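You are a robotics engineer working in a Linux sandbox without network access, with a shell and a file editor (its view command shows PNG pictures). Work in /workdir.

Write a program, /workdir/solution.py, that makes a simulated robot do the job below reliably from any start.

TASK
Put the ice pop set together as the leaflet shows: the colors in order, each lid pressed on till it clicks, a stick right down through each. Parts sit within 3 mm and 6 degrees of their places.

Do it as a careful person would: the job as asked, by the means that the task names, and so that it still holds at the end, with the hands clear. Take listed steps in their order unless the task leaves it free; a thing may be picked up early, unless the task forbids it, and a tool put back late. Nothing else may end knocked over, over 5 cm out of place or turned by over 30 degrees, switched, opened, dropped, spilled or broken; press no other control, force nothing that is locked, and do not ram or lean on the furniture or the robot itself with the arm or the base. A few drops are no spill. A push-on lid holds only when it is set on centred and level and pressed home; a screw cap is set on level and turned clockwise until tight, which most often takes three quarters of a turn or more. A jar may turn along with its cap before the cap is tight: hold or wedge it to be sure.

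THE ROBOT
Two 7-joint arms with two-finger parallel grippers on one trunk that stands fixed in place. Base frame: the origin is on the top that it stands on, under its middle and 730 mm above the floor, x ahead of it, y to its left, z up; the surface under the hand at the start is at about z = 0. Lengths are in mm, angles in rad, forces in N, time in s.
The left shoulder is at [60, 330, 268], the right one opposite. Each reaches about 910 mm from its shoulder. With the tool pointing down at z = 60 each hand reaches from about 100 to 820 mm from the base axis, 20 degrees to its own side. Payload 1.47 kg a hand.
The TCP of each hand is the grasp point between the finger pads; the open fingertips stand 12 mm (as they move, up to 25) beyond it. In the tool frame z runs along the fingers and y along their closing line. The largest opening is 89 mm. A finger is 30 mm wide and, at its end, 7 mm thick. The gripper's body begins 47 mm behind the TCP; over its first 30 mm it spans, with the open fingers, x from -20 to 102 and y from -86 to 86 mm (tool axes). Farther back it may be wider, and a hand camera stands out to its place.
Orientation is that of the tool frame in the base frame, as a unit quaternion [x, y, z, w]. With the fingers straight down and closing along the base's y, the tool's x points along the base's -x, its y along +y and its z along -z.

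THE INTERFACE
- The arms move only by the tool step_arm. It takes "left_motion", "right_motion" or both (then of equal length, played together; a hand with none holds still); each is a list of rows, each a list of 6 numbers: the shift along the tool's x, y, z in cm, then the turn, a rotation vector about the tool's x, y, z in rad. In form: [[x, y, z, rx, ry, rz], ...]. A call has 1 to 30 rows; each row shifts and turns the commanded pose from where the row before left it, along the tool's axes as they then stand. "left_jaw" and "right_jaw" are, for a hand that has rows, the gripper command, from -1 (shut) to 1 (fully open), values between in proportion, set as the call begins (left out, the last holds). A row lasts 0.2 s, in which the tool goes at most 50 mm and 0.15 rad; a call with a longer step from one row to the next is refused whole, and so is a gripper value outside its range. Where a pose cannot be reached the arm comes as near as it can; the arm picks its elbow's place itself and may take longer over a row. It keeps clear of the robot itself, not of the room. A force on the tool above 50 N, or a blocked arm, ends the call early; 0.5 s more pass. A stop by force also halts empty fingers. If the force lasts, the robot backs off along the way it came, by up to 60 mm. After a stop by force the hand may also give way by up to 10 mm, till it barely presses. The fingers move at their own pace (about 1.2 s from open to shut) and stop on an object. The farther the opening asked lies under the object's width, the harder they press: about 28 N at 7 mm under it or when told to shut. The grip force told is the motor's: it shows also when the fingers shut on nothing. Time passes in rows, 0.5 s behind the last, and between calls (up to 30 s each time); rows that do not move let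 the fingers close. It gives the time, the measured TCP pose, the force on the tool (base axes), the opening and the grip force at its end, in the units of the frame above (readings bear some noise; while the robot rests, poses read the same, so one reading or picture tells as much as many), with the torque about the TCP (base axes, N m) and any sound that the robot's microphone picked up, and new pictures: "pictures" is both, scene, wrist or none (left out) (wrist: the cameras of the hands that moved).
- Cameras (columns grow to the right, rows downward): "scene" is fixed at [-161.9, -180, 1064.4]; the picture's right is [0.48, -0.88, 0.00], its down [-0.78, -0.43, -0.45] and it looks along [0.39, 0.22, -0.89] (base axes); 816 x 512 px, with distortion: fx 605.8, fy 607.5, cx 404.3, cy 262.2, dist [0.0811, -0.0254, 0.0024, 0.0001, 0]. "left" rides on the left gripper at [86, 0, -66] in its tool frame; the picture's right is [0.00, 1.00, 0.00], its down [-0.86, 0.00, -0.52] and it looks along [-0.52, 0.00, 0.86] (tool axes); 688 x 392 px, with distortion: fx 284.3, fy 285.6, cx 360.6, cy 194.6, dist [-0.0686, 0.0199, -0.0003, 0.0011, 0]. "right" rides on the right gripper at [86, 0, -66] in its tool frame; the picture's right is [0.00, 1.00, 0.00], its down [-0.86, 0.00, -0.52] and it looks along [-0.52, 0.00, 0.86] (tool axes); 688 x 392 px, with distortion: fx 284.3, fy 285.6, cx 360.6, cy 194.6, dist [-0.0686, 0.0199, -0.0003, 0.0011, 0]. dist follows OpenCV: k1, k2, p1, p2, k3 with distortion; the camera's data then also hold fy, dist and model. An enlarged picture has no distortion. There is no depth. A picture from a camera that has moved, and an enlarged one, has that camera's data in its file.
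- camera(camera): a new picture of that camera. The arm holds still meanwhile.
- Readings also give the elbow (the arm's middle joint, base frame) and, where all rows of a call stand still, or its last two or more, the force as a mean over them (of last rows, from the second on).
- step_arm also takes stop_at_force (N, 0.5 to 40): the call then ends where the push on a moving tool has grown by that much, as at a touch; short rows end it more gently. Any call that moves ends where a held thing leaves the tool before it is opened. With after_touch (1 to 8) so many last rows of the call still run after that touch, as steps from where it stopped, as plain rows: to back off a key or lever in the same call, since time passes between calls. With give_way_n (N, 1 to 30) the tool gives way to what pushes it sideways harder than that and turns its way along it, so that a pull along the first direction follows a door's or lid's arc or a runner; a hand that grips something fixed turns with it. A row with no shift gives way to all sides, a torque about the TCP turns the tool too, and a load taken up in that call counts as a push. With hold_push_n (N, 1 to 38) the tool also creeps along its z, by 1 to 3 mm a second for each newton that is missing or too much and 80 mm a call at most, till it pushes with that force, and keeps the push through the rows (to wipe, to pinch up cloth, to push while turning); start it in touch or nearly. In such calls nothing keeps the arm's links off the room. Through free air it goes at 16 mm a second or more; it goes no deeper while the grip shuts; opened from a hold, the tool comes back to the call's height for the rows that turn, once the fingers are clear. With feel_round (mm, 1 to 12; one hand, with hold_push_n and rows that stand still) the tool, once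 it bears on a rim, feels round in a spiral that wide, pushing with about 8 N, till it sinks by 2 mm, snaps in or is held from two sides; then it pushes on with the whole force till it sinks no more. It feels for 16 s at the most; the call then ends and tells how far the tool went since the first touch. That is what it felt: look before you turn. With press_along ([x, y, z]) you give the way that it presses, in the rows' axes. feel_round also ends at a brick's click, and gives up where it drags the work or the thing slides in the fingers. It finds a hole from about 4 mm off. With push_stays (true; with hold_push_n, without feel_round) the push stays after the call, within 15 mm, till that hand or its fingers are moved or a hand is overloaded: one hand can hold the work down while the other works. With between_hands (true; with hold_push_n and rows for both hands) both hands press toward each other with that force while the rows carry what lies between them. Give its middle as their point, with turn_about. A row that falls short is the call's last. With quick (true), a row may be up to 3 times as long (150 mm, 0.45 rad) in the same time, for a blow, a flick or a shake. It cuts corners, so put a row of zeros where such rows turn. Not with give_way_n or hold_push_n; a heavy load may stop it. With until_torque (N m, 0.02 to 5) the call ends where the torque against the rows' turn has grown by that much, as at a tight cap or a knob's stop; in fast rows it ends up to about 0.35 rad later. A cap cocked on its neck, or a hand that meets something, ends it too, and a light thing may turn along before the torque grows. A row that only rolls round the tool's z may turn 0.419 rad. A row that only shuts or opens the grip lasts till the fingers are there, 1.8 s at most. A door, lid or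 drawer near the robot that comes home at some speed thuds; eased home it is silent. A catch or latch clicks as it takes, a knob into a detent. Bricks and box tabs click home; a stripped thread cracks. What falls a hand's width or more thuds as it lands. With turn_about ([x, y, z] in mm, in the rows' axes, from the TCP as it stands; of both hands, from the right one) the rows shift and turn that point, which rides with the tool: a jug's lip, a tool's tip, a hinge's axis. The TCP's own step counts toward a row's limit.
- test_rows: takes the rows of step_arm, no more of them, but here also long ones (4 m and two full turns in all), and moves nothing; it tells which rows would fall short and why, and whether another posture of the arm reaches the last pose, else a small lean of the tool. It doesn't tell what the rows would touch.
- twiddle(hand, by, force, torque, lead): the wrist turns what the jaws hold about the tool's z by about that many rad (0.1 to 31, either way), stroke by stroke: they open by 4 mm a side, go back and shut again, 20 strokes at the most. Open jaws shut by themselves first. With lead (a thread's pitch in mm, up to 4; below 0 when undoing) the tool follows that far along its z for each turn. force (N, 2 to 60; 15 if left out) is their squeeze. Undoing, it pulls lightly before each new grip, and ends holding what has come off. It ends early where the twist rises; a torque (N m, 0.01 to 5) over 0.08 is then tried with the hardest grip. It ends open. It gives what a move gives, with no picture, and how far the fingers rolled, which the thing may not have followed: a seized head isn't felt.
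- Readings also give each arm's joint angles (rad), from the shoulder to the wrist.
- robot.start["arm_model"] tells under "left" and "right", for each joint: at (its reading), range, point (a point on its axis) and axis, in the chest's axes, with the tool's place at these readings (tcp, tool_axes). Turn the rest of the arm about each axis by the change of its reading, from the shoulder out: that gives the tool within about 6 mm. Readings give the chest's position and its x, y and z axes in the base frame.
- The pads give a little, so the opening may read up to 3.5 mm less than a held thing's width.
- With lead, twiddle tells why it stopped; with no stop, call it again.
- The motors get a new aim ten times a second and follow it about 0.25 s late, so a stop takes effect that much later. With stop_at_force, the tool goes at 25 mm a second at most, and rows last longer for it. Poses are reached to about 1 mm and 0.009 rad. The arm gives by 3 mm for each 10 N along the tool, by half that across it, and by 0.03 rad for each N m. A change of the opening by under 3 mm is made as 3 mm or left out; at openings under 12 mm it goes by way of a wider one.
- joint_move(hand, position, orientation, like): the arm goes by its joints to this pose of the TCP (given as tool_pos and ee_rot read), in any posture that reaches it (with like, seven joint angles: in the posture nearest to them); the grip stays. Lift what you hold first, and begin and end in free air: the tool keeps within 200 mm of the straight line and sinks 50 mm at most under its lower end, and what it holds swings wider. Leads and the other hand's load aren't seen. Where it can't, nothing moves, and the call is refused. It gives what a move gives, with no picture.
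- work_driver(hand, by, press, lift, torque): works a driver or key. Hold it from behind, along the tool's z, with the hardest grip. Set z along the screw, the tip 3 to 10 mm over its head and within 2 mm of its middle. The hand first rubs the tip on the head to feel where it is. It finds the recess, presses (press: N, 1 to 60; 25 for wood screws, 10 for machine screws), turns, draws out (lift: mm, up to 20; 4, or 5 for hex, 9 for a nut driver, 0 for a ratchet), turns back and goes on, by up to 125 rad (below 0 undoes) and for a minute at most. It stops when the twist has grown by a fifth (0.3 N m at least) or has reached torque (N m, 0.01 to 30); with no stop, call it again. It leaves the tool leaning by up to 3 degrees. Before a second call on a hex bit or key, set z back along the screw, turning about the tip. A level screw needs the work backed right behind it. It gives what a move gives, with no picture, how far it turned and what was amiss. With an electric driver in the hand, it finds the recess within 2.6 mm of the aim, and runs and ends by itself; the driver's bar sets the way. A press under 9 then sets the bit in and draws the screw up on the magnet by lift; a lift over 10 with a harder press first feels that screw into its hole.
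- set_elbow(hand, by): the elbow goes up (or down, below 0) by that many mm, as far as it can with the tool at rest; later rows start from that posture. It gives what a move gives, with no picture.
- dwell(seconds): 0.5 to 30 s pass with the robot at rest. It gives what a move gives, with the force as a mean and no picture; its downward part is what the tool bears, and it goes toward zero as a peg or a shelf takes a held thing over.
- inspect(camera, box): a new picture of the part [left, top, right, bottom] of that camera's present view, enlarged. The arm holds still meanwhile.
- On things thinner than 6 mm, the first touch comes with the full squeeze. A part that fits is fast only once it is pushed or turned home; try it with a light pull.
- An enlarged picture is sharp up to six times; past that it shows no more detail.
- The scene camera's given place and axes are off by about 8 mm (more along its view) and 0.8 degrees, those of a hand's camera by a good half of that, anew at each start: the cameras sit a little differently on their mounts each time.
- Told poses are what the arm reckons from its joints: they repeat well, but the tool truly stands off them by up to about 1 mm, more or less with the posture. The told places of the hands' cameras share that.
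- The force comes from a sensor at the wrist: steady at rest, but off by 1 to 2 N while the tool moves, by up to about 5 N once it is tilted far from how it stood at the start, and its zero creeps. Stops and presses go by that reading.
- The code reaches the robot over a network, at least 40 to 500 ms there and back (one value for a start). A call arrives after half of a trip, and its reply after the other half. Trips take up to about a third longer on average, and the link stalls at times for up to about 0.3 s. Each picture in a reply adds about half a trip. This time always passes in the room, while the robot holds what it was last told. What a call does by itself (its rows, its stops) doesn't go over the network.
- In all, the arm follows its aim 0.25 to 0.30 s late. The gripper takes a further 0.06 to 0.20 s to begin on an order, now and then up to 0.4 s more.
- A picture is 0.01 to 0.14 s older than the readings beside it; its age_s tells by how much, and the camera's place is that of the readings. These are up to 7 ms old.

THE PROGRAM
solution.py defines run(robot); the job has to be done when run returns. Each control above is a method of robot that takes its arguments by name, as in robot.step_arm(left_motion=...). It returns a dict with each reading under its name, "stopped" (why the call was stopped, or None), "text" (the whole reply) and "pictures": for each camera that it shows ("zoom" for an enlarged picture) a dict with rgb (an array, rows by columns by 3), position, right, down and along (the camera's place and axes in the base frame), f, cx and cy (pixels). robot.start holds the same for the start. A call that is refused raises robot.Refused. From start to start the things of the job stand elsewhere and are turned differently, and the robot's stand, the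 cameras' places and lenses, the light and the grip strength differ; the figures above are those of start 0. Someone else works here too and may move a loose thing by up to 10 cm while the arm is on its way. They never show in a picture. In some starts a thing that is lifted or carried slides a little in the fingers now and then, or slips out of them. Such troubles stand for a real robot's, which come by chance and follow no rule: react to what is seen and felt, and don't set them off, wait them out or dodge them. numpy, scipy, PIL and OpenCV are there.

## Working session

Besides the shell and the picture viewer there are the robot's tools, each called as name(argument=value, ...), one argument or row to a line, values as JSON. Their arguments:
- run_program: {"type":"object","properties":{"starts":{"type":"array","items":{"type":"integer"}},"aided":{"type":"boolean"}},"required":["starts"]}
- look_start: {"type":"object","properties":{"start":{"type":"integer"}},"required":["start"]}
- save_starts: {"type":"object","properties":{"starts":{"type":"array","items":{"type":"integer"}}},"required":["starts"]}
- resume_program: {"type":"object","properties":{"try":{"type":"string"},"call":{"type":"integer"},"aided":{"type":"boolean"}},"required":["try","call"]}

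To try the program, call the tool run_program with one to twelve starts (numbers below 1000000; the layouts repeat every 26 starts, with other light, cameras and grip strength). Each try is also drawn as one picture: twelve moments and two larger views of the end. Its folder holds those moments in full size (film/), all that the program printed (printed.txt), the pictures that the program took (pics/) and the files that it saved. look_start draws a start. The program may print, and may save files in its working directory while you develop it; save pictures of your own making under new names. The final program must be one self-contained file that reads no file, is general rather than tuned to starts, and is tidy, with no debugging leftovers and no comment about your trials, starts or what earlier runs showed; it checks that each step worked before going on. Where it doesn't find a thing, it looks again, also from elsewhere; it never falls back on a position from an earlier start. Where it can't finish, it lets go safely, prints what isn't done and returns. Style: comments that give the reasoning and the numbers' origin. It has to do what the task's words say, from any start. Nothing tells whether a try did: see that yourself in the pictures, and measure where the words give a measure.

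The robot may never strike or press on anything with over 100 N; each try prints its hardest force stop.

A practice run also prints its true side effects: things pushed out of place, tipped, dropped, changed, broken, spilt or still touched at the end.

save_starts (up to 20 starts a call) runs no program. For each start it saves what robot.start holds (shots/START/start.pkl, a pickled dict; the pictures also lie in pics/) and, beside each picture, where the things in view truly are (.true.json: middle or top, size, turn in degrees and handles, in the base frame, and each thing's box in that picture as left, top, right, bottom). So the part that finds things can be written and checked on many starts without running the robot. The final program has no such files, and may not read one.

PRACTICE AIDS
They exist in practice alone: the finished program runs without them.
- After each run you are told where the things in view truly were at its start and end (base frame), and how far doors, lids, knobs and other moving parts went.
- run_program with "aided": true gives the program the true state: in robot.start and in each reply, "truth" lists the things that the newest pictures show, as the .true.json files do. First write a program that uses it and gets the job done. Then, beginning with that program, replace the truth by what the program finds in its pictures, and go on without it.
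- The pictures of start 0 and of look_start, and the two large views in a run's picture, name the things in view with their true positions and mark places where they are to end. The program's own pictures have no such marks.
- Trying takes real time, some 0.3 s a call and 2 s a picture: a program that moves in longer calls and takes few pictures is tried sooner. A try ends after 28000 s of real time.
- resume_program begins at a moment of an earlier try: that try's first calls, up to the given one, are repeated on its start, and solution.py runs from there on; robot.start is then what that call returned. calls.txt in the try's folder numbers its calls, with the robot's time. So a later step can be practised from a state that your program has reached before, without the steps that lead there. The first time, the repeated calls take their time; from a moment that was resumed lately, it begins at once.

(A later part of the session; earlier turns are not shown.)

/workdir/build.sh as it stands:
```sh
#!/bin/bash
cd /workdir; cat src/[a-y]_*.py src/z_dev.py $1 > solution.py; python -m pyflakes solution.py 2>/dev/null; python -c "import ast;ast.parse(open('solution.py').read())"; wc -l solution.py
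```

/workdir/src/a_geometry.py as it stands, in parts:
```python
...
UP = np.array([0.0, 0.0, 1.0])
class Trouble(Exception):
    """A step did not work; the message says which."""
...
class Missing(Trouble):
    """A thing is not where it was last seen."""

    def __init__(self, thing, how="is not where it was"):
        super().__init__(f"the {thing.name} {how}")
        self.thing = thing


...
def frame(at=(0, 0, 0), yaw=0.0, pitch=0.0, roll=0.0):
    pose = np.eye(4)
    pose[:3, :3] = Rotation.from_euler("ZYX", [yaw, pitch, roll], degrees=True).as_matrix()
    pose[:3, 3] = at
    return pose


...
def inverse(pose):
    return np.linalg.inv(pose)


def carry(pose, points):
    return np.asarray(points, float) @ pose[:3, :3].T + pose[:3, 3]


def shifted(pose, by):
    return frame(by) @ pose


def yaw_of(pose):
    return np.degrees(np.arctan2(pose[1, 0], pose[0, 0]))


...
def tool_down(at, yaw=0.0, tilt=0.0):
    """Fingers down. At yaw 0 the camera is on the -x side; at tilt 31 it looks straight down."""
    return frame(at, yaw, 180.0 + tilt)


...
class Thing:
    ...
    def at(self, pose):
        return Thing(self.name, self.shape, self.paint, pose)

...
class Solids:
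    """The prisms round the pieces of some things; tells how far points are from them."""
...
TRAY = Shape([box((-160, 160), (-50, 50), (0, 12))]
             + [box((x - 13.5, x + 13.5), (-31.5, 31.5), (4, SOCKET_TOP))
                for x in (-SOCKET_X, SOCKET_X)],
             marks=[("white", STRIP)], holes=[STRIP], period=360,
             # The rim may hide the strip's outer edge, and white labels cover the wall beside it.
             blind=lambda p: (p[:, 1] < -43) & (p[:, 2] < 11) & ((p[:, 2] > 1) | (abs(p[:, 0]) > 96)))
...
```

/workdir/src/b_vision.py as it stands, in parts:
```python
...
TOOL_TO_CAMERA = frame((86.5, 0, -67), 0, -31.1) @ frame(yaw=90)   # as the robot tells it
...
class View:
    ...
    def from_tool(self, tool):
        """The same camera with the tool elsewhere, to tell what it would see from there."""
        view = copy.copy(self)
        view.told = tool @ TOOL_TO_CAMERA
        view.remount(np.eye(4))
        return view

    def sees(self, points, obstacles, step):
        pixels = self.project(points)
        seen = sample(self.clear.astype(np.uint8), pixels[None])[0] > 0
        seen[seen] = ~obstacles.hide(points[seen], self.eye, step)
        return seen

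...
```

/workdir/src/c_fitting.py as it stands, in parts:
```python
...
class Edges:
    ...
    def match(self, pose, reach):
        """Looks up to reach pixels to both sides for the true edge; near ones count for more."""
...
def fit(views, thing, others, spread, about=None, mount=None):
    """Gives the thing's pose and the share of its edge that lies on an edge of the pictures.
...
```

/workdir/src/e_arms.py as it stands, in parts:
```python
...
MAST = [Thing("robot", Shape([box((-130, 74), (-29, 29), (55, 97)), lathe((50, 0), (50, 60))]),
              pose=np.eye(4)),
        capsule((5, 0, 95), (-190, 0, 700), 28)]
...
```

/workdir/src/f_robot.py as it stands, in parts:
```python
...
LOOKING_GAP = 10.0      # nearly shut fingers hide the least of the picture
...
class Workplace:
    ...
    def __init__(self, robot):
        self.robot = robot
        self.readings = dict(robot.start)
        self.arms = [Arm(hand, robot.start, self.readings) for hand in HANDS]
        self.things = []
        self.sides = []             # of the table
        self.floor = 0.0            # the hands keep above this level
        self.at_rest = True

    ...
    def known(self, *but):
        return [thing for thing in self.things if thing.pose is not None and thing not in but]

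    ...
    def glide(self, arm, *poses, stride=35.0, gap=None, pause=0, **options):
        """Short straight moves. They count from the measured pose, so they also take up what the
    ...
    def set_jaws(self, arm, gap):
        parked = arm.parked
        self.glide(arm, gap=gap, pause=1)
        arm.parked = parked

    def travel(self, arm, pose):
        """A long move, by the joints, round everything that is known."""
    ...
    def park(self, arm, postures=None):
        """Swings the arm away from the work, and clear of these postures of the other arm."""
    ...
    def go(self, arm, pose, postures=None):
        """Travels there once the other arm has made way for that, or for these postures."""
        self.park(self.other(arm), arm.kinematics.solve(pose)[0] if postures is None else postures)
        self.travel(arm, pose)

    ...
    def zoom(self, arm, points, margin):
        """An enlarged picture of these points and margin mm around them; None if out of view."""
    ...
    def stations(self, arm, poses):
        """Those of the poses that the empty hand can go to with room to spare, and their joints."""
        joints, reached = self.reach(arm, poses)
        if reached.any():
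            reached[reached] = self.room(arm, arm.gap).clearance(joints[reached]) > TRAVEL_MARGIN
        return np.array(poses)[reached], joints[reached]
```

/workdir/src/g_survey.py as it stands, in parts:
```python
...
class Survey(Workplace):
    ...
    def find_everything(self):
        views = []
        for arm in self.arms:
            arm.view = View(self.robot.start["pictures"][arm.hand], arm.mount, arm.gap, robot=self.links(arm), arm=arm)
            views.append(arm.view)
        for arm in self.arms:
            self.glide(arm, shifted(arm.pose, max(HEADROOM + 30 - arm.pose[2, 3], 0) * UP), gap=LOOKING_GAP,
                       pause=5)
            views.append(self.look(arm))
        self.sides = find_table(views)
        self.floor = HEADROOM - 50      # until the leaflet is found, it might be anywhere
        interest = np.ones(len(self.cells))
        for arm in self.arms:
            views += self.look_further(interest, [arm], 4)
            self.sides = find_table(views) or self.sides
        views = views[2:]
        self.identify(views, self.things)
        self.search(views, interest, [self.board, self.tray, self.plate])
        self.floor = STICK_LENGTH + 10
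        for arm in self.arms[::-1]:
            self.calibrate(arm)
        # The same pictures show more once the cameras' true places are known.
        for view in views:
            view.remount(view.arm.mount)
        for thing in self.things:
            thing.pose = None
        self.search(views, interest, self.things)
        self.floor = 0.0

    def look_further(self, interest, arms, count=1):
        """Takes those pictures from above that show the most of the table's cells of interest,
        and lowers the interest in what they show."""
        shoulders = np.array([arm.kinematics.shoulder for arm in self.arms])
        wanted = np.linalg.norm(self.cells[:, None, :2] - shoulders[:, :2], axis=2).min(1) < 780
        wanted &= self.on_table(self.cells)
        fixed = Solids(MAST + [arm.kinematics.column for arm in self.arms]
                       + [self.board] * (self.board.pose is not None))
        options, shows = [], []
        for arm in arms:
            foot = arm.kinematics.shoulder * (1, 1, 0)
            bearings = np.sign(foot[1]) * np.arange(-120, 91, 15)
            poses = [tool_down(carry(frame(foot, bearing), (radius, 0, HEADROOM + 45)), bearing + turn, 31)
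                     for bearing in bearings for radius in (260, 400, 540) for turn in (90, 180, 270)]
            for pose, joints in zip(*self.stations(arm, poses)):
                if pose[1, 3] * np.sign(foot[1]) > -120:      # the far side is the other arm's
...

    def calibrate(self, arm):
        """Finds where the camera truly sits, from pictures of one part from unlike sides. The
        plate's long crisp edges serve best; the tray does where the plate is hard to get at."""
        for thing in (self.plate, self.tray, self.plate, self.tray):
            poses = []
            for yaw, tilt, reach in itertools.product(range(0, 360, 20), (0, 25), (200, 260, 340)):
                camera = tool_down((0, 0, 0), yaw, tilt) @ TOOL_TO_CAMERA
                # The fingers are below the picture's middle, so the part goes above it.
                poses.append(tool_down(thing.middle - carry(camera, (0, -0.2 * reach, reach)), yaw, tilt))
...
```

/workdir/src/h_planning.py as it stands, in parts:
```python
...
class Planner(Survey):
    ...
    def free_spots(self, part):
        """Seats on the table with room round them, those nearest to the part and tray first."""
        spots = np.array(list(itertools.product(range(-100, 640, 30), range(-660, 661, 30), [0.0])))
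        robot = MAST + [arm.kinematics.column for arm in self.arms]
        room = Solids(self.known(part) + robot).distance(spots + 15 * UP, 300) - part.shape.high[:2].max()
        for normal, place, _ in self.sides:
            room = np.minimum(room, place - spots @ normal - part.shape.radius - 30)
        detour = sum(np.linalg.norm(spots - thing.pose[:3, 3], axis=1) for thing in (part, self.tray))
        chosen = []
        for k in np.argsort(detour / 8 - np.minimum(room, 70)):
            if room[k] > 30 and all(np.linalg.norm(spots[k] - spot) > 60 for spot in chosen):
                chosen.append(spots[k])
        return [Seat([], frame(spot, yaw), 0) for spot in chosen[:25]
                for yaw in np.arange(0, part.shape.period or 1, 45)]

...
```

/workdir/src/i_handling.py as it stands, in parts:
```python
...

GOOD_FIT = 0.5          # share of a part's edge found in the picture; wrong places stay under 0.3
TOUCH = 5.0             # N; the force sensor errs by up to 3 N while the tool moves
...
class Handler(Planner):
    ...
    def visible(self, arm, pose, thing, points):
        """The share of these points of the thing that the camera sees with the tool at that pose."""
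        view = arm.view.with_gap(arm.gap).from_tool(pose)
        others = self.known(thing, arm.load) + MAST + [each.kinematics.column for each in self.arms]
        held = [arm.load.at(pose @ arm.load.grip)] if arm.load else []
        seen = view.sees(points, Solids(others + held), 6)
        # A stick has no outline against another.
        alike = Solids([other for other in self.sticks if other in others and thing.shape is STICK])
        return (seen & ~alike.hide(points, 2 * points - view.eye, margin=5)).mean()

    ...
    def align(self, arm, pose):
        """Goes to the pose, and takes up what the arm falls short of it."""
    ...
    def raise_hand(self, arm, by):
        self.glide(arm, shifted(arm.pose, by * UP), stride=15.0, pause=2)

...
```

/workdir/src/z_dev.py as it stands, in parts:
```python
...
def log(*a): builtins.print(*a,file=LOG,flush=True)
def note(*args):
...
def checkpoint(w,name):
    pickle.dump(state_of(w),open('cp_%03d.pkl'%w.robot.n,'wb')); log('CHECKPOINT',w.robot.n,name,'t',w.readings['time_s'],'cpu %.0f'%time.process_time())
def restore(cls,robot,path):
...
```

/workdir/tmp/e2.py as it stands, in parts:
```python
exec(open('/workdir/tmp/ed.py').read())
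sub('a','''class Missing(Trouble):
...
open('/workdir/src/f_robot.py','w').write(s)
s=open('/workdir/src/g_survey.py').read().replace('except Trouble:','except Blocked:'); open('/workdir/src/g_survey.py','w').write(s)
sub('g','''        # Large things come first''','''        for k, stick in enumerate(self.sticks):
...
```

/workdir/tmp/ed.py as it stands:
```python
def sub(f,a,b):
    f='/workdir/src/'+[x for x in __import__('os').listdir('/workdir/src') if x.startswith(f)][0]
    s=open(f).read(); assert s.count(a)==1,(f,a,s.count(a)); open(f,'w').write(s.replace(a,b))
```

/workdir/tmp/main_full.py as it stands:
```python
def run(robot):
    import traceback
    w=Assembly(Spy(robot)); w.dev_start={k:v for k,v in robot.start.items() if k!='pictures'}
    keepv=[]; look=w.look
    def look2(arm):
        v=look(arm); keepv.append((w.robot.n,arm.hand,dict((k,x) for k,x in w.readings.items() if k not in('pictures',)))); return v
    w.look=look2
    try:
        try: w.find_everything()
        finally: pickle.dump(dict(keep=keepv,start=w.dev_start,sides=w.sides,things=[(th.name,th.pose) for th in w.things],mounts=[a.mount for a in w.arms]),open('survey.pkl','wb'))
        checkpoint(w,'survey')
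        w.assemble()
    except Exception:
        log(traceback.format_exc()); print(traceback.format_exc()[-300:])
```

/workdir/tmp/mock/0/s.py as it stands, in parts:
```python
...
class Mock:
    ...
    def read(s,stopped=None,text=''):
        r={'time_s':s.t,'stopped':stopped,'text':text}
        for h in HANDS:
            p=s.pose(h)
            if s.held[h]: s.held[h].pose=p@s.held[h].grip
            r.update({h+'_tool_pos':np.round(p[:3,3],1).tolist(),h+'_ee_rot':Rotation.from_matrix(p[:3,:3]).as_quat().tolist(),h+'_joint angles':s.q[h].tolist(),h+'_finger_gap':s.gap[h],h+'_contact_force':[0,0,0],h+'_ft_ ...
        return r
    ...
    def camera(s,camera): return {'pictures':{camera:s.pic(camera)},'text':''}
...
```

```bash
cd /workdir && awk '/^PLAN red lid/{f=1} /^PLAN orange lid right/{f=0} /^PLAN purple lid/{f=1} /^PLAN stick/{f=0} f' runs/020*/log.txt | awk '/vantage (red|purple) mold/{g=1} /^placed/{g=0} g' | grep -v "fit picture\|inspect\|test_rows\|vantage" | sed -E "s/ gap [0-9.]+//; s/\{.*\}//; s/ q \[[^]]*\]//; s/stopped in row.*/STOP/; s/ t=[0-9.]+//; s/-0\.0/0/g; s/, / /g" | cut -c1-140
```

```text
   #363 joint l [316.0 -52.8 236.3] F [-0.2 -0.8 -0.2]   
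   #364 joint l [244.4 173.0 172.2] F [-0.7 -0.6 -0.1]   
measure red mold share 0.97 pose [250.9 124.4 20.2 -39.1 0.0 0.0] change [0.2 1.0 0.2 0 0.0 0.0]
   #367 joint l [251.4 125.1 172.2] F [-0.2 -0.5 -0.3]   
   #369 step_ l [251.3 125.5 155.6] F [-0.2 -0.3 0.0]   
measure red lid share 0.87 pose [250.5 125.1 118.4 -8.8 0.1 0.2] change [-0.1 0.1 0 0.0 -0.1 0]
   #371 step_ l [251.8 124.8 141.9] F [-0.3 -0.3 0.0]   
   #372 step_ l [252.1 124.4 135.9] F [-0.4 -0.5 -0.4]  STOP
   #373 step_ l [252.4 124.0 135.6] F [-0.5 -0.5 -0.3]  STOP
touch red lid off [0.78 -0.93 7.35]
TROUBLE in place the red lid does not go into its place
   #374 step_ l [252.5 123.7 172.4] F [-0.4 -0.7 -0.4]   
   #375 joint l [245.0 173.6 172.7] F [-0.5 -0.6 -0.3]   
measure red mold share 0.99 pose [251.3 124.4 20.1 -39.1 0.0 0.0] change [0.3 0.3 0.1 0 0.0 0.0]
   #378 joint l [252.6 124.7 172.8] F [-0.7 -0.1 0.0]   
   #380 step_ l [252.2 125.0 154.6] F [-0.4 -0.6 -0.2]   
measure red lid share 0.86 pose [251.3 124.8 117.5 -8.8 -0.1 0.1] change [-0.3 0.2 -0.2 0.0 -0.3 -0.1]
   #382 step_ l [251.9 124.9 141.8] F [-0.2 -0.3 -0.2]   
   #383 step_ l [252.1 124.9 130.4] F [-0.6 -0.3 0.6]  STOP
   #384 step_ l [251.9 124.7 130.4] F [-0.4 -0.3 1.2]  STOP
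touch red lid off [-0.33 05 2.33]
   #385 step_ l [252.2 124.5 130.3] F [-0.4 -0.4 2.4]   
   #386 step_ l [252.0 123.9 129.8] F [0.2 0.6 6.0]   
   #387 step_ l [252.4 124.1 129.7] F [-1.0 -0.6 7.6]   
   #388 step_ l [252.4 123.7 129.6] F [-0.9 0.8 11.5]   
   #389 step_ l [252.5 124.4 129.6] F [-1.3 -1.5 12.7]   
   #390 step_ l [252.5 124.0 129.4] F [-1.0 0.1 16.8]   
   #391 step_ l [252.5 124.2 129.3] F [-0.7 -0.7 18.0]   
   #392 step_ l [251.9 124.4 128.7] F [-0.6 -1.4 19.6]   ['heard: snap']
   #393 step_ l [251.6 124.7 128.7] F [0.4 -2.0 15.7]   
   #394 step_ l [251.4 125.4 128.9] F [0.9 -2.6 12.0]   
   #395 step_ l [251.3 125.2 129.0] F [0.7 -1.8 8.8]   
   #396 step_ l [251.0 125.6 129.0] F [-0.2 -1.9 5.7]   
   #397 step_ l [251.0 125.6 129.1] F [-0.7 -0.4 3.0]   
   #398 step_ l [251.3 124.6 129.6] F [-0.6 -0.5 -0.4]   
   #399 step_ l [251.3 124.6 129.6] F [-0.5 -0.6 -0.2]   
   #400 step_ l [251.8 124.5 176.6] F [-0.4 -0.5 -0.7]   
measure red lid share 0.99 pose [250.9 124.7 91.1 -8.8 0 0.0] change [0.5 0.6 0.1 0.0 0 0.0]
   #602 joint r [345.1 -276.0 330.1] F [0.5 0.3 -0.5]   
   #603 joint r [275.5 -124.9 172.5] F [0.0 -0.2 -0.3]   
measure purple mold share 0.98 pose [269.9 -75.5 20.1 5.9 0.0 0.0] change [-0.6 -0.3 0.1 0 0.0 0]
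   #606 joint r [269.5 -74.6 172.3] F [0.0 0.0 -0.6]   
   #608 step_ r [268.9 -76.6 156.0] F [0.0 0.1 -0.5]   
   #609 step_ r [269.3 -75.1 155.1] F [-0.2 0.1 -0.6]   
measure purple lid share 0.90 pose [269.2 -75.4 117.8 111.5 0.0 0.1] change [-0.2 -0.7 -0.3 0 -0.1 0.2]
   #611 step_ r [269.6 -75.5 142.1] F [-0.1 0.2 -0.2]   
   #612 step_ r [270.3 -74.9 135.6] F [-0.1 -0.1 -0.5]  STOP
   #613 step_ r [270.6 -74.5 135.5] F [-0.2 0.0 -0.3]  STOP
touch purple lid off [0.71 0.76 7.23]
TROUBLE in place the purple lid does not go into its place
   #614 step_ r [270.2 -75.8 172.4] F [-0.1 0.0 -0.4]   
   #615 joint r [275.8 -125.4 172.5] F [0.0 0.3 -0.5]   
measure purple mold share 0.98 pose [269.8 -74.7 20.2 5.9 0.0 0.0] change [0.0 0.9 0.2 0 0.0 0.0]
   #618 joint r [270.1 -74.0 172.2] F [0.2 0.2 -0.4]   
   #620 step_ r [269.2 -75.0 155.5] F [-0.3 0.0 -0.3]   
   #621 step_ r [270.1 -74.1 155.4] F [0.1 -0.1 -0.5]   
measure purple lid share 0.90 pose [270.2 -74.5 118.3 110.9 0.3 0.2] change [0.1 0.1 -0.1 0.0 0.0 0.1]
   #623 step_ r [270.0 -74.9 142.0] F [0.1 -0.2 -0.2]   
   #624 step_ r [270.1 -74.1 129.9] F [0.0 -0.2 0.3]  STOP
   #625 step_ r [269.8 -74.1 129.9] F [0.1 0.0 0.1]  STOP
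touch purple lid off [0.07 0.39 1.76]
   #626 step_ r [269.9 -74.0 129.8] F [-0.2 -0.3 2.2]   
   #627 step_ r [269.8 -73.9 129.6] F [0.3 -0.6 5.8]   
   #628 step_ r [270.1 -73.6 129.6] F [-0.3 -1.7 8.2]   
   #629 step_ r [270.2 -73.7 129.5] F [-0.8 -0.9 11.2]   
   #630 step_ r [270.2 -73.8 129.4] F [0.1 -0.5 12.9]   
   #631 step_ r [270.4 -73.8 129.2] F [-0.7 -1.4 15.1]   
   #632 step_ r [270.3 -74.0 128.2] F [0.7 -1.5 16.5]   ['heard: snap']
   #633 step_ r [269.9 -74.3 128.2] F [2.1 0.1 12.1]   
   #634 step_ r [268.9 -75.2 128.4] F [1.8 1.1 8.3]   
   #635 step_ r [269.2 -75.2 128.4] F [-0.4 0.5 5.7]   
   #636 step_ r [269.3 -74.9 128.5] F [-0.4 -0.3 2.5]   
   #637 step_ r [269.3 -74.9 128.4] F [-0.8 0.0 2.5]   
   #638 step_ r [268.8 -75.0 174.5] F [-0.2 0.0 -0.5]   
measure purple lid share 0.92 pose [271.9 -74.4 91.0 110.7 0 0] change [-0.1 -2.8 0.0 0 0 0]
```

```bash
cd /workdir && cat >> src/z_dev.py <<'EOF'
def truth_in_tray(robot):
    T=[]
    for c in ('scene','left','right'):
        r=robot.camera(camera=c)['truth']; T+=r if isinstance(r,list) else r['things']
    T={(t['name'],tuple(t['centre'])):t for t in T}
    tray=[t for t in T.values() if t['name']=='drip tray'][0]; F=inverse(frame(tray['centre'],tray['yaw']))
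    out=[]
    for (n,c),t in sorted(T.items()):
        p=carry(F,c); pitch=138 if 'stand' in n else 50
        if abs(p[1])<20 and n!='drip tray' and 'stick' not in n: out.append('%s(%.1f %.1f)'%(n[:3]+n[-3],p[0]-pitch*round(p[0]/pitch),p[1]))
    log('TRUTH tray',tray['centre'],tray['yaw'],*out)
EOF
cat > tmp/main_x.py <<'EOF'
def run(robot):
    import traceback
    w=restore(Assembly,robot,'/workdir/runs/020_start0/cp_774.pkl')
    L,R=w.arms
    def inspect():
        views=[]
        for yaw,dx in ((0,-60),(0,60),(180,60),(180,-60)):
            cam=tool_down((0,0,0),yaw_of(w.tray.pose)+90+yaw,15)@TOOL_TO_CAMERA
            pose=tool_down(carry(w.tray.pose,(dx,0,60))-carry(cam,(0,-40,260)),yaw_of(w.tray.pose)+90+yaw,15)
            try: w.go(L,pose)
            except Blocked: log('blocked'); continue
            views.append(w.zoom(L,carry(w.tray.pose,TRAY.corners),15))
        out=[]
        for t in [w.tray,w.plate,*w.lids]:
            turn=1*bool(t.shape.period)
            p,s=fit(views,t,Solids(w.known(t)),(3,3,0.01,0,0,turn)); t.pose=p
            l=(inverse(w.tray.pose)@p)[:3,3]; out.append('%s(%.1f %.1f s%.2f)'%(t.name[:3],l[0]-50*round(l[0]/50),l[1],s))
        note('SEEN',w.tray.pose,*out); truth_in_tray(robot)
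    try:
        w.floor=165; w.set_jaws(L,10); inspect()
        for d in ((0,-6),(0,6),(6,0),(-6,0)):
            lid=w.lids[2]; tool=tool_down(lid.pose[:3,3]+(0,0,41),yaw_of(w.tray.pose))
            w.set_jaws(L,34); w.travel(L,shifted(tool,70*UP)); w.align(L,shifted(tool,20*UP)); w.align(L,tool); w.glide(L,gap=0,pause=2)
            w.glide(L,shifted(tool,w.tray.pose[:3,:2]@d),stride=1.5,pause=2); w.glide(L,gap=34,pause=2); w.raise_hand(L,80); w.set_jaws(L,10)
            log('pushed',d); inspect()
    except Exception: log(traceback.format_exc())
EOF
./build.sh tmp/main_x.py
```

```text
2044 solution.py
```

resume_program(
  try="020_start0",
  call=774,
  aided=true,
)

```text
start 0: the program ran to its end; ended at 1193 s after 120 calls; force stops 0; side effects: none; picture: runs/025_start0/film.png
truly, at the start (base frame, mm): drip tray middle [260.0, 24.0, 9.0], turned -84.0 degrees; end stand middle [331.0, 374.0, 41.0], turned 134.0 degrees; end stand middle [364.0, 298.0, 41.0], turned 67.0 degrees; rack plate middle [405.0, 1.0, 5.0], turned -95.0 degrees; red pop mold middle [450.0, 248.0, 40.0], turned 85.0 degrees; wooden stick middle [396.0, -209.0, 73.0], turned -77.0 degrees; orange pop mold middle [113.0, -6.0, 40.0], turned -36.0 degrees; wooden stick middle [404.0, -245.0, 73.0], turned -77.0 degrees; yellow pop mold middle [72.0, 193.0, 40.0], turned 96.0 degrees; wooden stick middle [412.0, -280.0, 73.0], turned -77.0 degrees; green pop mold middle [230.0, 307.0, 40.0], turned 94.0 degrees; wooden stick middle [420.0, -315.0, 73.0], turned -77.0 degrees; purple pop mold middle [79.0, 75.0, 40.0], turned -40.0 degrees; wooden stick middle [428.0, -350.0, 73.0], turned -77.0 degrees; red mold lid middle [262.0, -292.0, 12.0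], turned -73.0 degrees; yellow mold lid middle [75.0, -197.0, 12.0], turned -99.0 degrees
truly, at the end (base frame, mm): drip tray middle [260.0, 24.0, 9.0], turned -84.0 degrees; end stand middle [247.0, 161.0, 45.0], turned 96.0 degrees; end stand middle [274.0, -113.0, 45.0], turned 96.0 degrees; rack plate middle [261.0, 23.0, 77.0], turned -84.0 degrees; red pop mold middle [251.0, 124.0, 60.0], turned 50.0 degrees; wooden stick middle [271.0, -76.0, 92.0], turned -39.0 degrees; orange pop mold middle [256.0, 74.0, 60.0], turned -121.0 degrees; wooden stick middle [267.0, -27.0, 91.0], turned -34.0 degrees; yellow pop mold middle [263.0, 24.0, 60.0], turned 81.0 degrees; wooden stick middle [263.0, 23.0, 92.0], turned -64.0 degrees; green pop mold middle [267.0, -26.0, 60.0], turned 153.0 degrees; wooden stick middle [256.0, 73.0, 92.0], turned -69.0 degrees; purple pop mold middle [271.0, -75.0, 60.0], turned -36.0 degrees; wooden stick middle [252.0, 124.0, 92.0], turned -70.0 degrees; red mold lid middle [251.0, 124.0, 103.0], turned -80.0 degrees; orange mold lid middle [256.0, 73.0, 104.0], turned 30.0 degrees
```

```bash
cd /workdir && grep -v "^   #" $(ls -d runs/* | tail -1)/log.txt | cut -c1-330
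```

```text
SEEN [258.9, 24.4, 0.0, -84.1, 0.0, 0.0] tra(0.0 0.0 s0.88) rac(-0.9 0.2 s0.84) red(-0.0 1.9 s0.65) ora(-0.7 1.4 s0.57) yel(0.3 1.8 s0.53) gre(0.5 0.8 s0.53) pur(-0.9 1.8 s0.51)
TRUTH tray [260.0, 24.0, 9.0] -84.0 enda(-0.7 0.5) enda(-0.4 -1.4) greo(-0.6 0.8) oral(-2.1 1.5) orao(-2.1 1.5) puro(-2.4 0.8) raca(-1.0 0.1) redl(-1.3 2.6) redo(-1.3 2.6) yelo(-0.9 1.1)
pushed (0, -6)
SEEN [259.0, 24.3, -0.0, -84.1, 0.0, -0.0] tra(0.0 0.0 s0.66) rac(-0.5 -0.7 s0.63) red(0.1 -0.3 s0.57) ora(-0.9 -0.6 s0.51) yel(0.9 -0.3 s0.49) gre(0.7 -0.3 s0.52) pur(-0.6 0.0 s0.51)
TRUTH tray [260.0, 24.0, 9.0] -84.0 enda(-0.7 0.5) enda(-0.4 -1.4) greo(0.2 -0.3) oral(-2.3 -0.5) orao(-1.3 -0.6) puro(-1.6 -1.3) raca(-1.1 -0.9) redl(-0.5 0.5) redo(-0.5 0.5) yelo(-0.1 -1.0)
pushed (0, 6)
SEEN [259.0, 24.3, -0.0, -84.1, 0.0, -0.0] tra(0.0 0.0 s0.68) rac(-0.2 1.2 s0.69) red(0.4 1.1 s0.68) ora(-0.5 0.7 s0.58) yel(1.6 2.8 s0.60) gre(1.1 1.2 s0.57) pur(-0.3 1.5 s0.56)
TRUTH tray [260.0, 24.0, 9.0] -84.0 enda(-0.6 1.5) enda(-0.3 -0.4) greo(0.4 0.7) oral(-1.1 1.4) orao(-1.1 1.4) puro(-1.4 0.7) raca(-0.9 1.1) redl(-0.4 1.5) redo(-0.4 1.5) yelo(1.3 2.9)
pushed (6, 0)
SEEN [259.1, 24.2, -0.0, -84.1, 0.0, -0.0] tra(-0.0 -0.0 s0.67) rac(-0.8 1.3 s0.67) red(-2.2 1.5 s0.70) ora(-2.0 1.2 s0.57) yel(-1.3 2.8 s0.56) gre(-1.8 1.3 s0.57) pur(-1.4 1.6 s0.55)
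TRUTH tray [260.0, 24.0, 9.0] -84.0 enda(-0.6 1.5) enda(-0.3 -0.4) greo(-2.6 1.1) oral(-3.1 1.6) orao(-2.1 1.5) puro(-2.4 0.8) raca(-0.9 1.1) redl(-2.4 1.7) redo(-2.4 1.7) yelo(-1.8 2.2)
pushed (-6, 0)
SEEN [259.1, 24.3, -0.0, -84.1, 0.0, -0.0] tra(-0.0 0.0 s0.69) rac(1.6 1.2 s0.68) red(0.5 1.6 s0.64) ora(1.4 1.4 s0.57) yel(1.7 2.4 s0.49) gre(0.8 1.6 s0.51) pur(1.0 1.6 s0.59)
TRUTH tray [260.0, 24.0, 9.0] -84.0 enda(0.4 1.4) enda(-0.3 -0.4) greo(0.5 1.7) oral(0.9 1.1) orao(-0.1 1.2) puro(-0.4 0.6) raca(1.1 0.9) redl(-0.4 1.5) redo(-0.4 1.5) yelo(0.3 3.0)
```

```bash
cd /workdir && cat > tmp/e3.py <<'EOF'
exec(open('/workdir/tmp/ed.py').read())
s=open('/workdir/src/g_survey.py').read()
a=s.index('    def calibrate(self')
s=s[:a]+'''    def circle(self, arm, thing):
        """Enlarged pictures of the plate or the tray, with what stands in it, from up to four
        unlike sides; none if the hand cannot get to three."""
        group = [thing] + [rider for rider in self.things if rider.base is thing]
        corners = np.vstack([carry(member.pose, member.shape.corners) for member in group])
        poses = []
        for yaw, tilt, reach in itertools.product(range(0, 360, 20), (0, 25), (200, 260, 340)):
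            camera = tool_down((0, 0, 0), yaw, tilt) @ TOOL_TO_CAMERA
            # The fingers are below the picture's middle, so the part goes above it.
            poses.append(tool_down(corners.mean(0) - carry(camera, (0, -0.2 * reach, reach)), yaw, tilt))
        poses, joints = self.stations(arm, poses)
        others = Solids(self.known(*group) + self.fixed)
        points = carry(thing.pose, [(x, y, thing.shape.high[2]) for x in range(-140, 141, 35) for y in (-20, 20)])
        merit = np.array([arm.view.from_tool(pose).sees(points, others, 8).mean() for pose in poses])
        merit = (merit > 0.6) * (merit - poses[:, 2, 3] / 1000)
        turns = Rotation.from_matrix(poses[:, :3, :3]) if len(poses) else []
        chosen, unlike = [], np.ones(len(poses))
        while len(chosen) < 4 and (merit * unlike > 0.1).any():
            chosen.append((merit * unlike).argmax())
            unlike = np.minimum(unlike, (turns * turns[int(chosen[-1])].inv()).magnitude() / np.pi)
        views = []
        for k in sorted(chosen, key=lambda k: joints[k, 6]) if len(chosen) > 2 else ():
            try:
                self.go(arm, poses[k])
            except Blocked:
                continue
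            views.append(self.zoom(arm, corners, 15))
        return views if len(views) > 2 else []

    def calibrate(self, arm):
        """Finds where the camera truly sits, from pictures of one part from unlike sides. The
        plate's long crisp edges serve best; the tray does where the plate is hard to get at."""
        for thing in (self.plate, self.tray, self.plate, self.tray):
            if views := self.circle(arm, thing):
                pose, share, mount = fit(views, thing, Solids(self.known(thing) + self.fixed),
                                         (10, 10, 0.7, 0.1, 0.1, 2), mount=arm.mount)
                note("calibrate", arm.hand, thing.name, len(views), round(float(share), 2), pose, mount)
                if share > 0.6:
                    arm.mount, thing.pose = mount, pose
                    return
        raise Trouble(f"the {arm.hand} camera could not be calibrated")
'''
open('/workdir/src/g_survey.py','w').write(s)
sub('g','''        fixed = Solids(MAST + [arm.kinematics.column for arm in self.arms]
                       + [self.board] * (self.board.pose is not None))''','''        fixed = Solids(self.fixed + [self.board] * (self.board.pose is not None))''')
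sub('f','''        self.things = []
''','''        self.fixed = MAST + [arm.kinematics.column for arm in self.arms]
        self.things = []
''')
sub('h','''        robot = MAST + [arm.kinematics.column for arm in self.arms]
        room = Solids(self.known(part) + robot)''','''        room = Solids(self.known(part) + self.fixed)''')
sub('i','''self.known(thing, arm.load) + MAST + [each.kinematics.column for each in self.arms]''','''self.known(thing, arm.load) + self.fixed''')
sub('i','GOOD_FIT = 0.5 ','GOOD_FIT = 0.4 ')
sub('k','''        for arm in self.arms:
            self.park(arm)
''','''        self.measure_set()
        for arm in self.arms:
            self.park(arm)

    def measure_set(self):
        """Measures the parts and the tray in the same pictures, so that the arm's errors cancel."""
        for arm in sorted(self.arms, key=lambda arm: arm.parked):
            self.set_jaws(arm, LOOKING_GAP)
            if views := self.circle(arm, self.tray):
                out = []
                for thing in [self.tray, self.plate, *self.lids]:
                    pose, share = fit(views, thing, Solids(self.known(thing)), (3, 3, 0, 0, 0, bool(thing.shape.period)))
                    thing.pose = pose
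                    l = (inverse(self.tray.pose) @ pose)[:3, 3]
                    out.append('%s(%.1f %.1f s%.2f)' % (thing.name[:3], l[0] - 50 * round(l[0] / 50), l[1], share))
                note("SEEN", arm.hand, len(views), *out)
                return
''')
EOF
python tmp/e3.py && ./build.sh tmp/main_full.py && cat > tmp/sm.py <<'EOF'
# compact summary of runs: sm.py RUNPREFIX
import sys,glob,re
for d in sorted(sum((glob.glob('/workdir/runs/%s*'%a) for a in sys.argv[1:]),[])):
    L=open(d+'/log.txt').read().split('\n'); out=[]; cur=None; n=0; low=[]
    for l in L:
        m=re.match(r'   #(\d+)',l)
        if m: n=int(m.group(1))
        if l.startswith('PLAN'):
            m=re.match(r'PLAN (.*) (left|right) tilt (\S+) width (\S+) cost (\S+) (relay)?',l); nm=m.group(1).split(); nm=nm[0][0]+nm[1][0].upper() if len(nm)>1 else nm[0][2]
            out.append(' %s%s%s%s'%(nm,'<' if m.group(2)=='left' else '>',m.group(3) if m.group(3)!='0' else '','~' if m.group(6) else ''))
        elif l.startswith('TROUBLE'): out.append(' [#%d %s]'%(n,l[8:].replace('the ','').replace('in place ','').replace('does not go into its place','misfit').replace('is not where it was','missing').replace('slipped out of hand','DROP')[:70]))
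        elif 'REFUSED' in l: out.append('!')
        elif l.startswith('test_rows') and 'every row' not in l: out.append('?')
        elif l.startswith('measure'):
            m=re.match(r'measure (.*) share (\S+)',l)
            if 0.25<float(m.group(2))<0.55: low.append('#%d %s %s'%(n,m.group(1),m.group(2)))
        elif l.startswith('calibrate'): out.append(' cal:'+' '.join(l.split(' [')[0].split()[-3:]))
        elif l.startswith('identify'):
            m=re.match(r'identify (.*) (\S+) (\S+) \[',l)
            if float(m.group(2))<0.5: low.append('id %s %s/%s'%m.groups())
        elif l.startswith('CHECKPOINT') and 'survey' in l: out.append(' survey#%d'%n)
        elif l.startswith(('SEEN','NUDGE')): out.append('\n  '+l)
        elif re.match(r'[<\w>.]*(Error|Trouble|Missing|Blocked|Dropped|Misfit|Refused)',l): out.append('\n  END #%d %s'%(n,l[:150]))
    cp=[l for l in L if l.startswith('CHECKPOINT')]
    print(d.split('/')[-1]+':',''.join(out)); 
    if low: print('  low:','; '.join(low[:14]))
    if cp: print('  ',' '.join(cp[-1].split()[-4:]))
EOF
python tmp/sm.py 020
```

```text
2054 solution.py
020_start0:  yM<-30 gM<-30 [#232 green mold missing] gM>37~ [#268 green mold does not lie in hand as it should] gM< pM> rL< [#373 red lid misfit] oL>-30~ oL< yL>-30~ yL< gL< pL> [#613 purple lid misfit] i> i> i> i> i>
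  low: #268 green mold 0.47; #268 green mold 0.46; #565 green lid 0.49
   t 1022.2 cpu 26
```

run_program(
  starts=[1,2,3,4],
)

```text
start 1: the program ran to its end; ended at 1385 s after 789 calls; force stops 0; side effects: none; picture: runs/026_start1/film.png
truly, at the start (base frame, mm): drip tray middle [286.0, 97.0, 9.0], turned -95.0 degrees; end stand middle [210.0, 334.0, 41.0], turned 157.0 degrees; end stand middle [250.0, 435.0, 41.0], turned -83.0 degrees; rack plate middle [416.0, 67.0, 5.0], turned -91.0 degrees; red pop mold middle [489.0, 193.0, 40.0], turned -85.0 degrees; wooden stick middle [381.0, -170.0, 73.0], turned -91.0 degrees; orange pop mold middle [157.0, 443.0, 40.0], turned 25.0 degrees; wooden stick middle [381.0, -206.0, 73.0], turned -91.0 degrees; yellow pop mold middle [475.0, 338.0, 40.0], turned -9.0 degrees; wooden stick middle [380.0, -242.0, 73.0], turned -91.0 degrees; green pop mold middle [165.0, 139.0, 40.0], turned -111.0 degrees; wooden stick middle [380.0, -278.0, 73.0], turned -91.0 degrees; purple pop mold middle [289.0, 350.0, 40.0], turned -106.0 degrees; wooden stick middle [379.0, -314.0, 73.0], turned -91.0 degrees; red mold lid middle [260.0, -182.0, 12.0], turned -110.0 degrees; purple mold lid middle [347.0, -412.0, 12.0], turned 86.0 degrees
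truly, at the end (base frame, mm): drip tray middle [287.0, 97.0, 9.0], turned -95.0 degrees; end stand middle [274.0, -41.0, 45.0], turned 85.0 degrees; end stand middle [299.0, 234.0, 45.0], turned -95.0 degrees; rack plate middle [287.0, 97.0, 77.0], turned -95.0 degrees; red pop mold middle [296.0, 197.0, 60.0], turned -46.0 degrees; wooden stick middle [277.0, -5.0, 92.0], turned -65.0 degrees; orange pop mold middle [291.0, 148.0, 60.0], turned -110.0 degrees; wooden stick middle [282.0, 47.0, 92.0], turned -66.0 degrees; yellow pop mold middle [287.0, 97.0, 60.0], turned -77.0 degrees; wooden stick middle [288.0, 98.0, 91.0], turned -124.0 degrees; green pop mold middle [282.0, 47.0, 60.0], turned -104.0 degrees; wooden stick middle [292.0, 148.0, 92.0], turned -94.0 degrees; purple pop mold middle [278.0, -4.0, 60.0], turned -109.0 degrees; wooden stick middle [296.0, 197.0, 92.0], turned -81.0 degrees; red mold lid middle [296.0, 197.0, 103.0], turned -130.0 degrees; orange mold lid middle [291.0, 148.0, 103.0], turned 108.0 degrees

start 2: the program ran to its end; ended at 1063 s after 786 calls; force stops 0; side effects: none; picture: runs/026_start2/film.png
truly, at the start (base frame, mm): drip tray middle [310.0, -40.0, 9.0], turned -90.0 degrees; end stand middle [426.0, 184.0, 41.0], turned 6.0 degrees; end stand middle [479.0, 110.0, 41.0], turned -156.0 degrees; rack plate middle [421.0, -98.0, 5.0], turned -87.0 degrees; red pop mold middle [219.0, 128.0, 40.0], turned -82.0 degrees; wooden stick middle [384.0, -291.0, 73.0], turned -91.0 degrees; orange pop mold middle [207.0, 42.0, 40.0], turned -167.0 degrees; wooden stick middle [384.0, -327.0, 73.0], turned -91.0 degrees; yellow pop mold middle [241.0, 204.0, 40.0], turned -147.0 degrees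; wooden stick middle [384.0, -363.0, 73.0], turned -91.0 degrees; green pop mold middle [487.0, 393.0, 40.0], turned -53.0 degrees; wooden stick middle [383.0, -399.0, 73.0], turned -91.0 degrees; purple pop mold middle [359.0, 352.0, 40.0], turned -49.0 degrees; wooden stick middle [383.0, -435.0, 73.0], turned -91.0 degrees; red mold lid middle [209.0, -187.0, 12.0], turned -62.0 degrees; orange mold lid middle [199.0, -449.0, 12.0], turned -152.0 degrees
truly, at the end (base frame, mm): drip tray middle [310.0, -40.0, 9.0], turned -90.0 degrees; end stand middle [310.0, 98.0, 45.0], turned -90.0 degrees; end stand middle [310.0, -178.0, 45.0], turned -90.0 degrees; rack plate middle [310.0, -40.0, 77.0], turned -90.0 degrees; red pop mold middle [312.0, 61.0, 60.0], turned -98.0 degrees; wooden stick middle [311.0, -141.0, 92.0], turned -61.0 degrees; orange pop mold middle [310.0, 11.0, 60.0], turned 178.0 degrees; wooden stick middle [310.0, -91.0, 92.0], turned -75.0 degrees; yellow pop mold middle [310.0, -39.0, 60.0], turned -164.0 degrees; wooden stick middle [310.0, -39.0, 92.0], turned -75.0 degrees; green pop mold middle [310.0, -91.0, 60.0], turned -158.0 degrees; wooden stick middle [310.0, 10.0, 92.0], turned -76.0 degrees; purple pop mold middle [312.0, -141.0, 60.0], turned -108.0 degrees; wooden stick middle [312.0, 61.0, 92.0], turned -77.0 degrees; red mold lid middle [312.0, 61.0, 103.0], turned -86.0 degrees; orange mold lid middle [310.0, 11.0, 103.0], turned -47.0 degrees

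start 3: the program ran to its end; ended at 194 s after 89 calls; force stops 0; side effects: none; picture: runs/026_start3/film.png
truly, at the start (base frame, mm): drip tray middle [307.0, -136.0, 9.0], turned -46.0 degrees; end stand middle [309.0, 113.0, 41.0], turned -120.0 degrees; rack plate middle [359.0, -41.0, 5.0], turned -44.0 degrees; red pop mold middle [107.0, 199.0, 40.0], turned -131.0 degrees; wooden stick middle [541.0, -204.0, 73.0], turned -30.0 degrees; orange pop mold middle [181.0, -179.0, 40.0], turned 131.0 degrees; wooden stick middle [572.0, -222.0, 73.0], turned -30.0 degrees; yellow pop mold middle [222.0, 150.0, 40.0], turned 76.0 degrees; wooden stick middle [604.0, -240.0, 73.0], turned -30.0 degrees; green pop mold middle [64.0, -181.0, 40.0], turned -167.0 degrees; wooden stick middle [635.0, -258.0, 73.0], turned -30.0 degrees; purple pop mold middle [143.0, 63.0, 40.0], turned 52.0 degrees; wooden stick middle [666.0, -276.0, 73.0], turned -30.0 degrees; red mold lid middle [406.0, -328.0, 12.0], turned -55.0 degrees; orange mold lid middle [398.0, -526.0, 12.0], turned -26.0 degrees; yellow mold lid middle [459.0, -389.0, 12.0], turned -58.0 degrees
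truly, at the end (base frame, mm): drip tray middle [307.0, -136.0, 9.0], turned -46.0 degrees; end stand middle [309.0, 113.0, 41.0], turned -120.0 degrees; end stand middle [-115.0, 163.0, 41.0], turned -128.0 degrees; rack plate middle [359.0, -41.0, 5.0], turned -44.0 degrees; red pop mold middle [107.0, 199.0, 40.0], turned -131.0 degrees; wooden stick middle [541.0, -204.0, 73.0], turned -30.0 degrees; orange pop mold middle [181.0, -179.0, 40.0], turned 131.0 degrees; wooden stick middle [572.0, -222.0, 73.0], turned -30.0 degrees; yellow pop mold middle [222.0, 150.0, 40.0], turned 76.0 degrees; wooden stick middle [604.0, -240.0, 73.0], turned -30.0 degrees; green pop mold middle [64.0, -181.0, 40.0], turned -167.0 degrees; wooden stick middle [635.0, -258.0, 73.0], turned -30.0 degrees; purple pop mold middle [143.0, 63.0, 40.0], turned 52.0 degrees; wooden stick middle [666.0, -276.0, 73.0], turned -30.0 degrees; red mold lid middle [406.0, -328.0, 12.0], turned -55.0 degrees; orange mold lid middle [398.0, -526.0, 12.0], turned -26.0 degrees
Traceback (most recent call last):
  File "solution.py", line 2052, in run
    w.assemble()
    ~~~~~~~~~~^^
  File "solution.py", line 1948, in assemble
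    raise Trouble(f"the {step[0].name} would not go into its place")
<run_path>.Trouble: the stand would not go into its place

start 4: the program ran to its end; ended at 478 s after 271 calls; force stops 0; side effects: none; picture: runs/026_start4/film.png
truly, at the start (base frame, mm): drip tray middle [307.0, 155.0, 9.0], turned -97.0 degrees; end stand middle [285.0, 488.0, 41.0], turned -124.0 degrees; end stand middle [383.0, 409.0, 41.0], turned -165.0 degrees; rack plate middle [419.0, 161.0, 5.0], turned 90.0 degrees; red pop mold middle [174.0, 251.0, 40.0], turned 16.0 degrees; wooden stick middle [556.0, -58.0, 73.0], turned -129.0 degrees; orange pop mold middle [183.0, 21.0, 40.0], turned -113.0 degrees; wooden stick middle [533.0, -86.0, 73.0], turned -129.0 degrees; yellow pop mold middle [145.0, 537.0, 40.0], turned -63.0 degrees; wooden stick middle [510.0, -114.0, 73.0], turned -129.0 degrees; green pop mold middle [265.0, 552.0, 40.0], turned -90.0 degrees; wooden stick middle [487.0, -142.0, 73.0], turned -129.0 degrees; purple pop mold middle [457.0, 548.0, 40.0], turned 44.0 degrees; wooden stick middle [464.0, -170.0, 73.0], turned -129.0 degrees; red mold lid middle [382.0, -107.0, 12.0], turned -110.0 degrees; yellow mold lid middle [236.0, -138.0, 12.0], turned -125.0 degrees
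truly, at the end (base frame, mm): drip tray middle [307.0, 155.0, 9.0], turned -97.0 degrees; end stand middle [323.0, 292.0, 45.0], turned 84.0 degrees; end stand middle [290.0, 15.0, 46.0], turned 83.0 degrees; rack plate middle [304.0, 105.0, 59.0], turned 84.0 degrees; red pop mold middle [174.0, 251.0, 40.0], turned 16.0 degrees; wooden stick middle [556.0, -58.0, 73.0], turned -129.0 degrees; orange pop mold middle [183.0, 21.0, 40.0], turned -113.0 degrees; wooden stick middle [533.0, -86.0, 73.0], turned -129.0 degrees; yellow pop mold middle [145.0, 537.0, 40.0], turned -63.0 degrees; wooden stick middle [510.0, -114.0, 73.0], turned -129.0 degrees; green pop mold middle [265.0, 552.0, 40.0], turned -90.0 degrees; wooden stick middle [487.0, -142.0, 73.0], turned -129.0 degrees; purple pop mold middle [457.0, 548.0, 40.0], turned 44.0 degrees; wooden stick middle [464.0, -170.0, 73.0], turned -129.0 degrees; red mold lid middle [382.0, -107.0, 12.0], turned -110.0 degrees; orange mold lid middle [197.0, -268.0, 12.0], turned 159.0 degrees
~~~~~~~~~~~~^^^^^^^^^^^^^^^
  File "solution.py", line 1358, in find_again
    self.search(views, interest, [sought])
    ~~~~~~~~~~~^^^^^^^^^^^^^^^^^^^^^^^^^^^
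  File "solution.py", line 1343, in search
    raise Trouble("not found: " + ", ".join(missing))
<run_path>.Trouble: not found: rack plate
```

```bash
cd /workdir && python tmp/sm.py 026
```

```text
026_start1:  cal:plate 4 0.97 cal:plate 4 0.97 survey#67 a<-15 a<-30 rP< rM> oM<-30 yM< gM> pM>15 rL< oL>-30~ oL< yL>-30~ yL< gL< [#508 green lid misfit] [#519 green lid misfit] pL> i> i> i< i> i< i>
  SEEN right 4 tra(0.0 -0.0 s0.86) rac(-0.0 0.5 s0.92) red(-0.3 0.7 s0.88) ora(-0.9 0.5 s0.85) yel(-0.3 1.1 s0.87) gre(0.4 0.7 s0.83) pur(1.5 0.6 s0.91)
  low: id stand 0.49/0.71; id stand 0.48/0.64
   t 1346.6 cpu 75
026_start2:  cal:plate 4 0.99 cal:plate 4 0.99 survey#66 a> a< rP> rM> oM> yM> gM< pM< rL< [#308 red lid missing] rL< oL>-30~ oL< yL<-30~ yL< gL>-30~ gL< pL> i> i> i> i> i>
  SEEN right 4 tra(-0.0 0.0 s0.92) rac(-0.5 0.7 s0.91) red(-0.9 2.1 s0.90) ora(-1.0 0.2 s0.77) yel(-0.9 0.4 s0.92) gre(0.7 -0.1 s0.83) pur(0.7 1.9 s0.86)
   t 1038.0 cpu 73
026_start3:  cal:plate 4 0.97 cal:plate 4 0.98 survey#71 a<15 [#72 left hand cannot get a view of stand] a<-15 [#75 left hand cannot get a view of stand] a<-15 [#78 left hand cannot get a view of stand] a<15 [#81 left hand cannot get a view of stand] a<-15 [#84 left hand cannot get a view of stand] a<-15 [#87 left hand cannot get a view of stand]
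  END #89 <run_path>.Trouble: the stand would not go into its place
  low: id stand 0.43/0.63
   t 193.8 cpu 60
026_start4:  cal:plate 4 0.95 cal:plate 4 0.97 survey#64 a< a< rP> [#164 rack plate missing]
  END #271 <run_path>.Missing: the rack plate is not where it was
  END #271 <run_path>.Trouble: not found: rack plate
  low: id stand 0.43/0.37; #155 rack plate 0.27; #158 rack plate 0.26; #161 rack plate 0.32; #164 rack plate 0.28
   t 219.9 cpu 41
```

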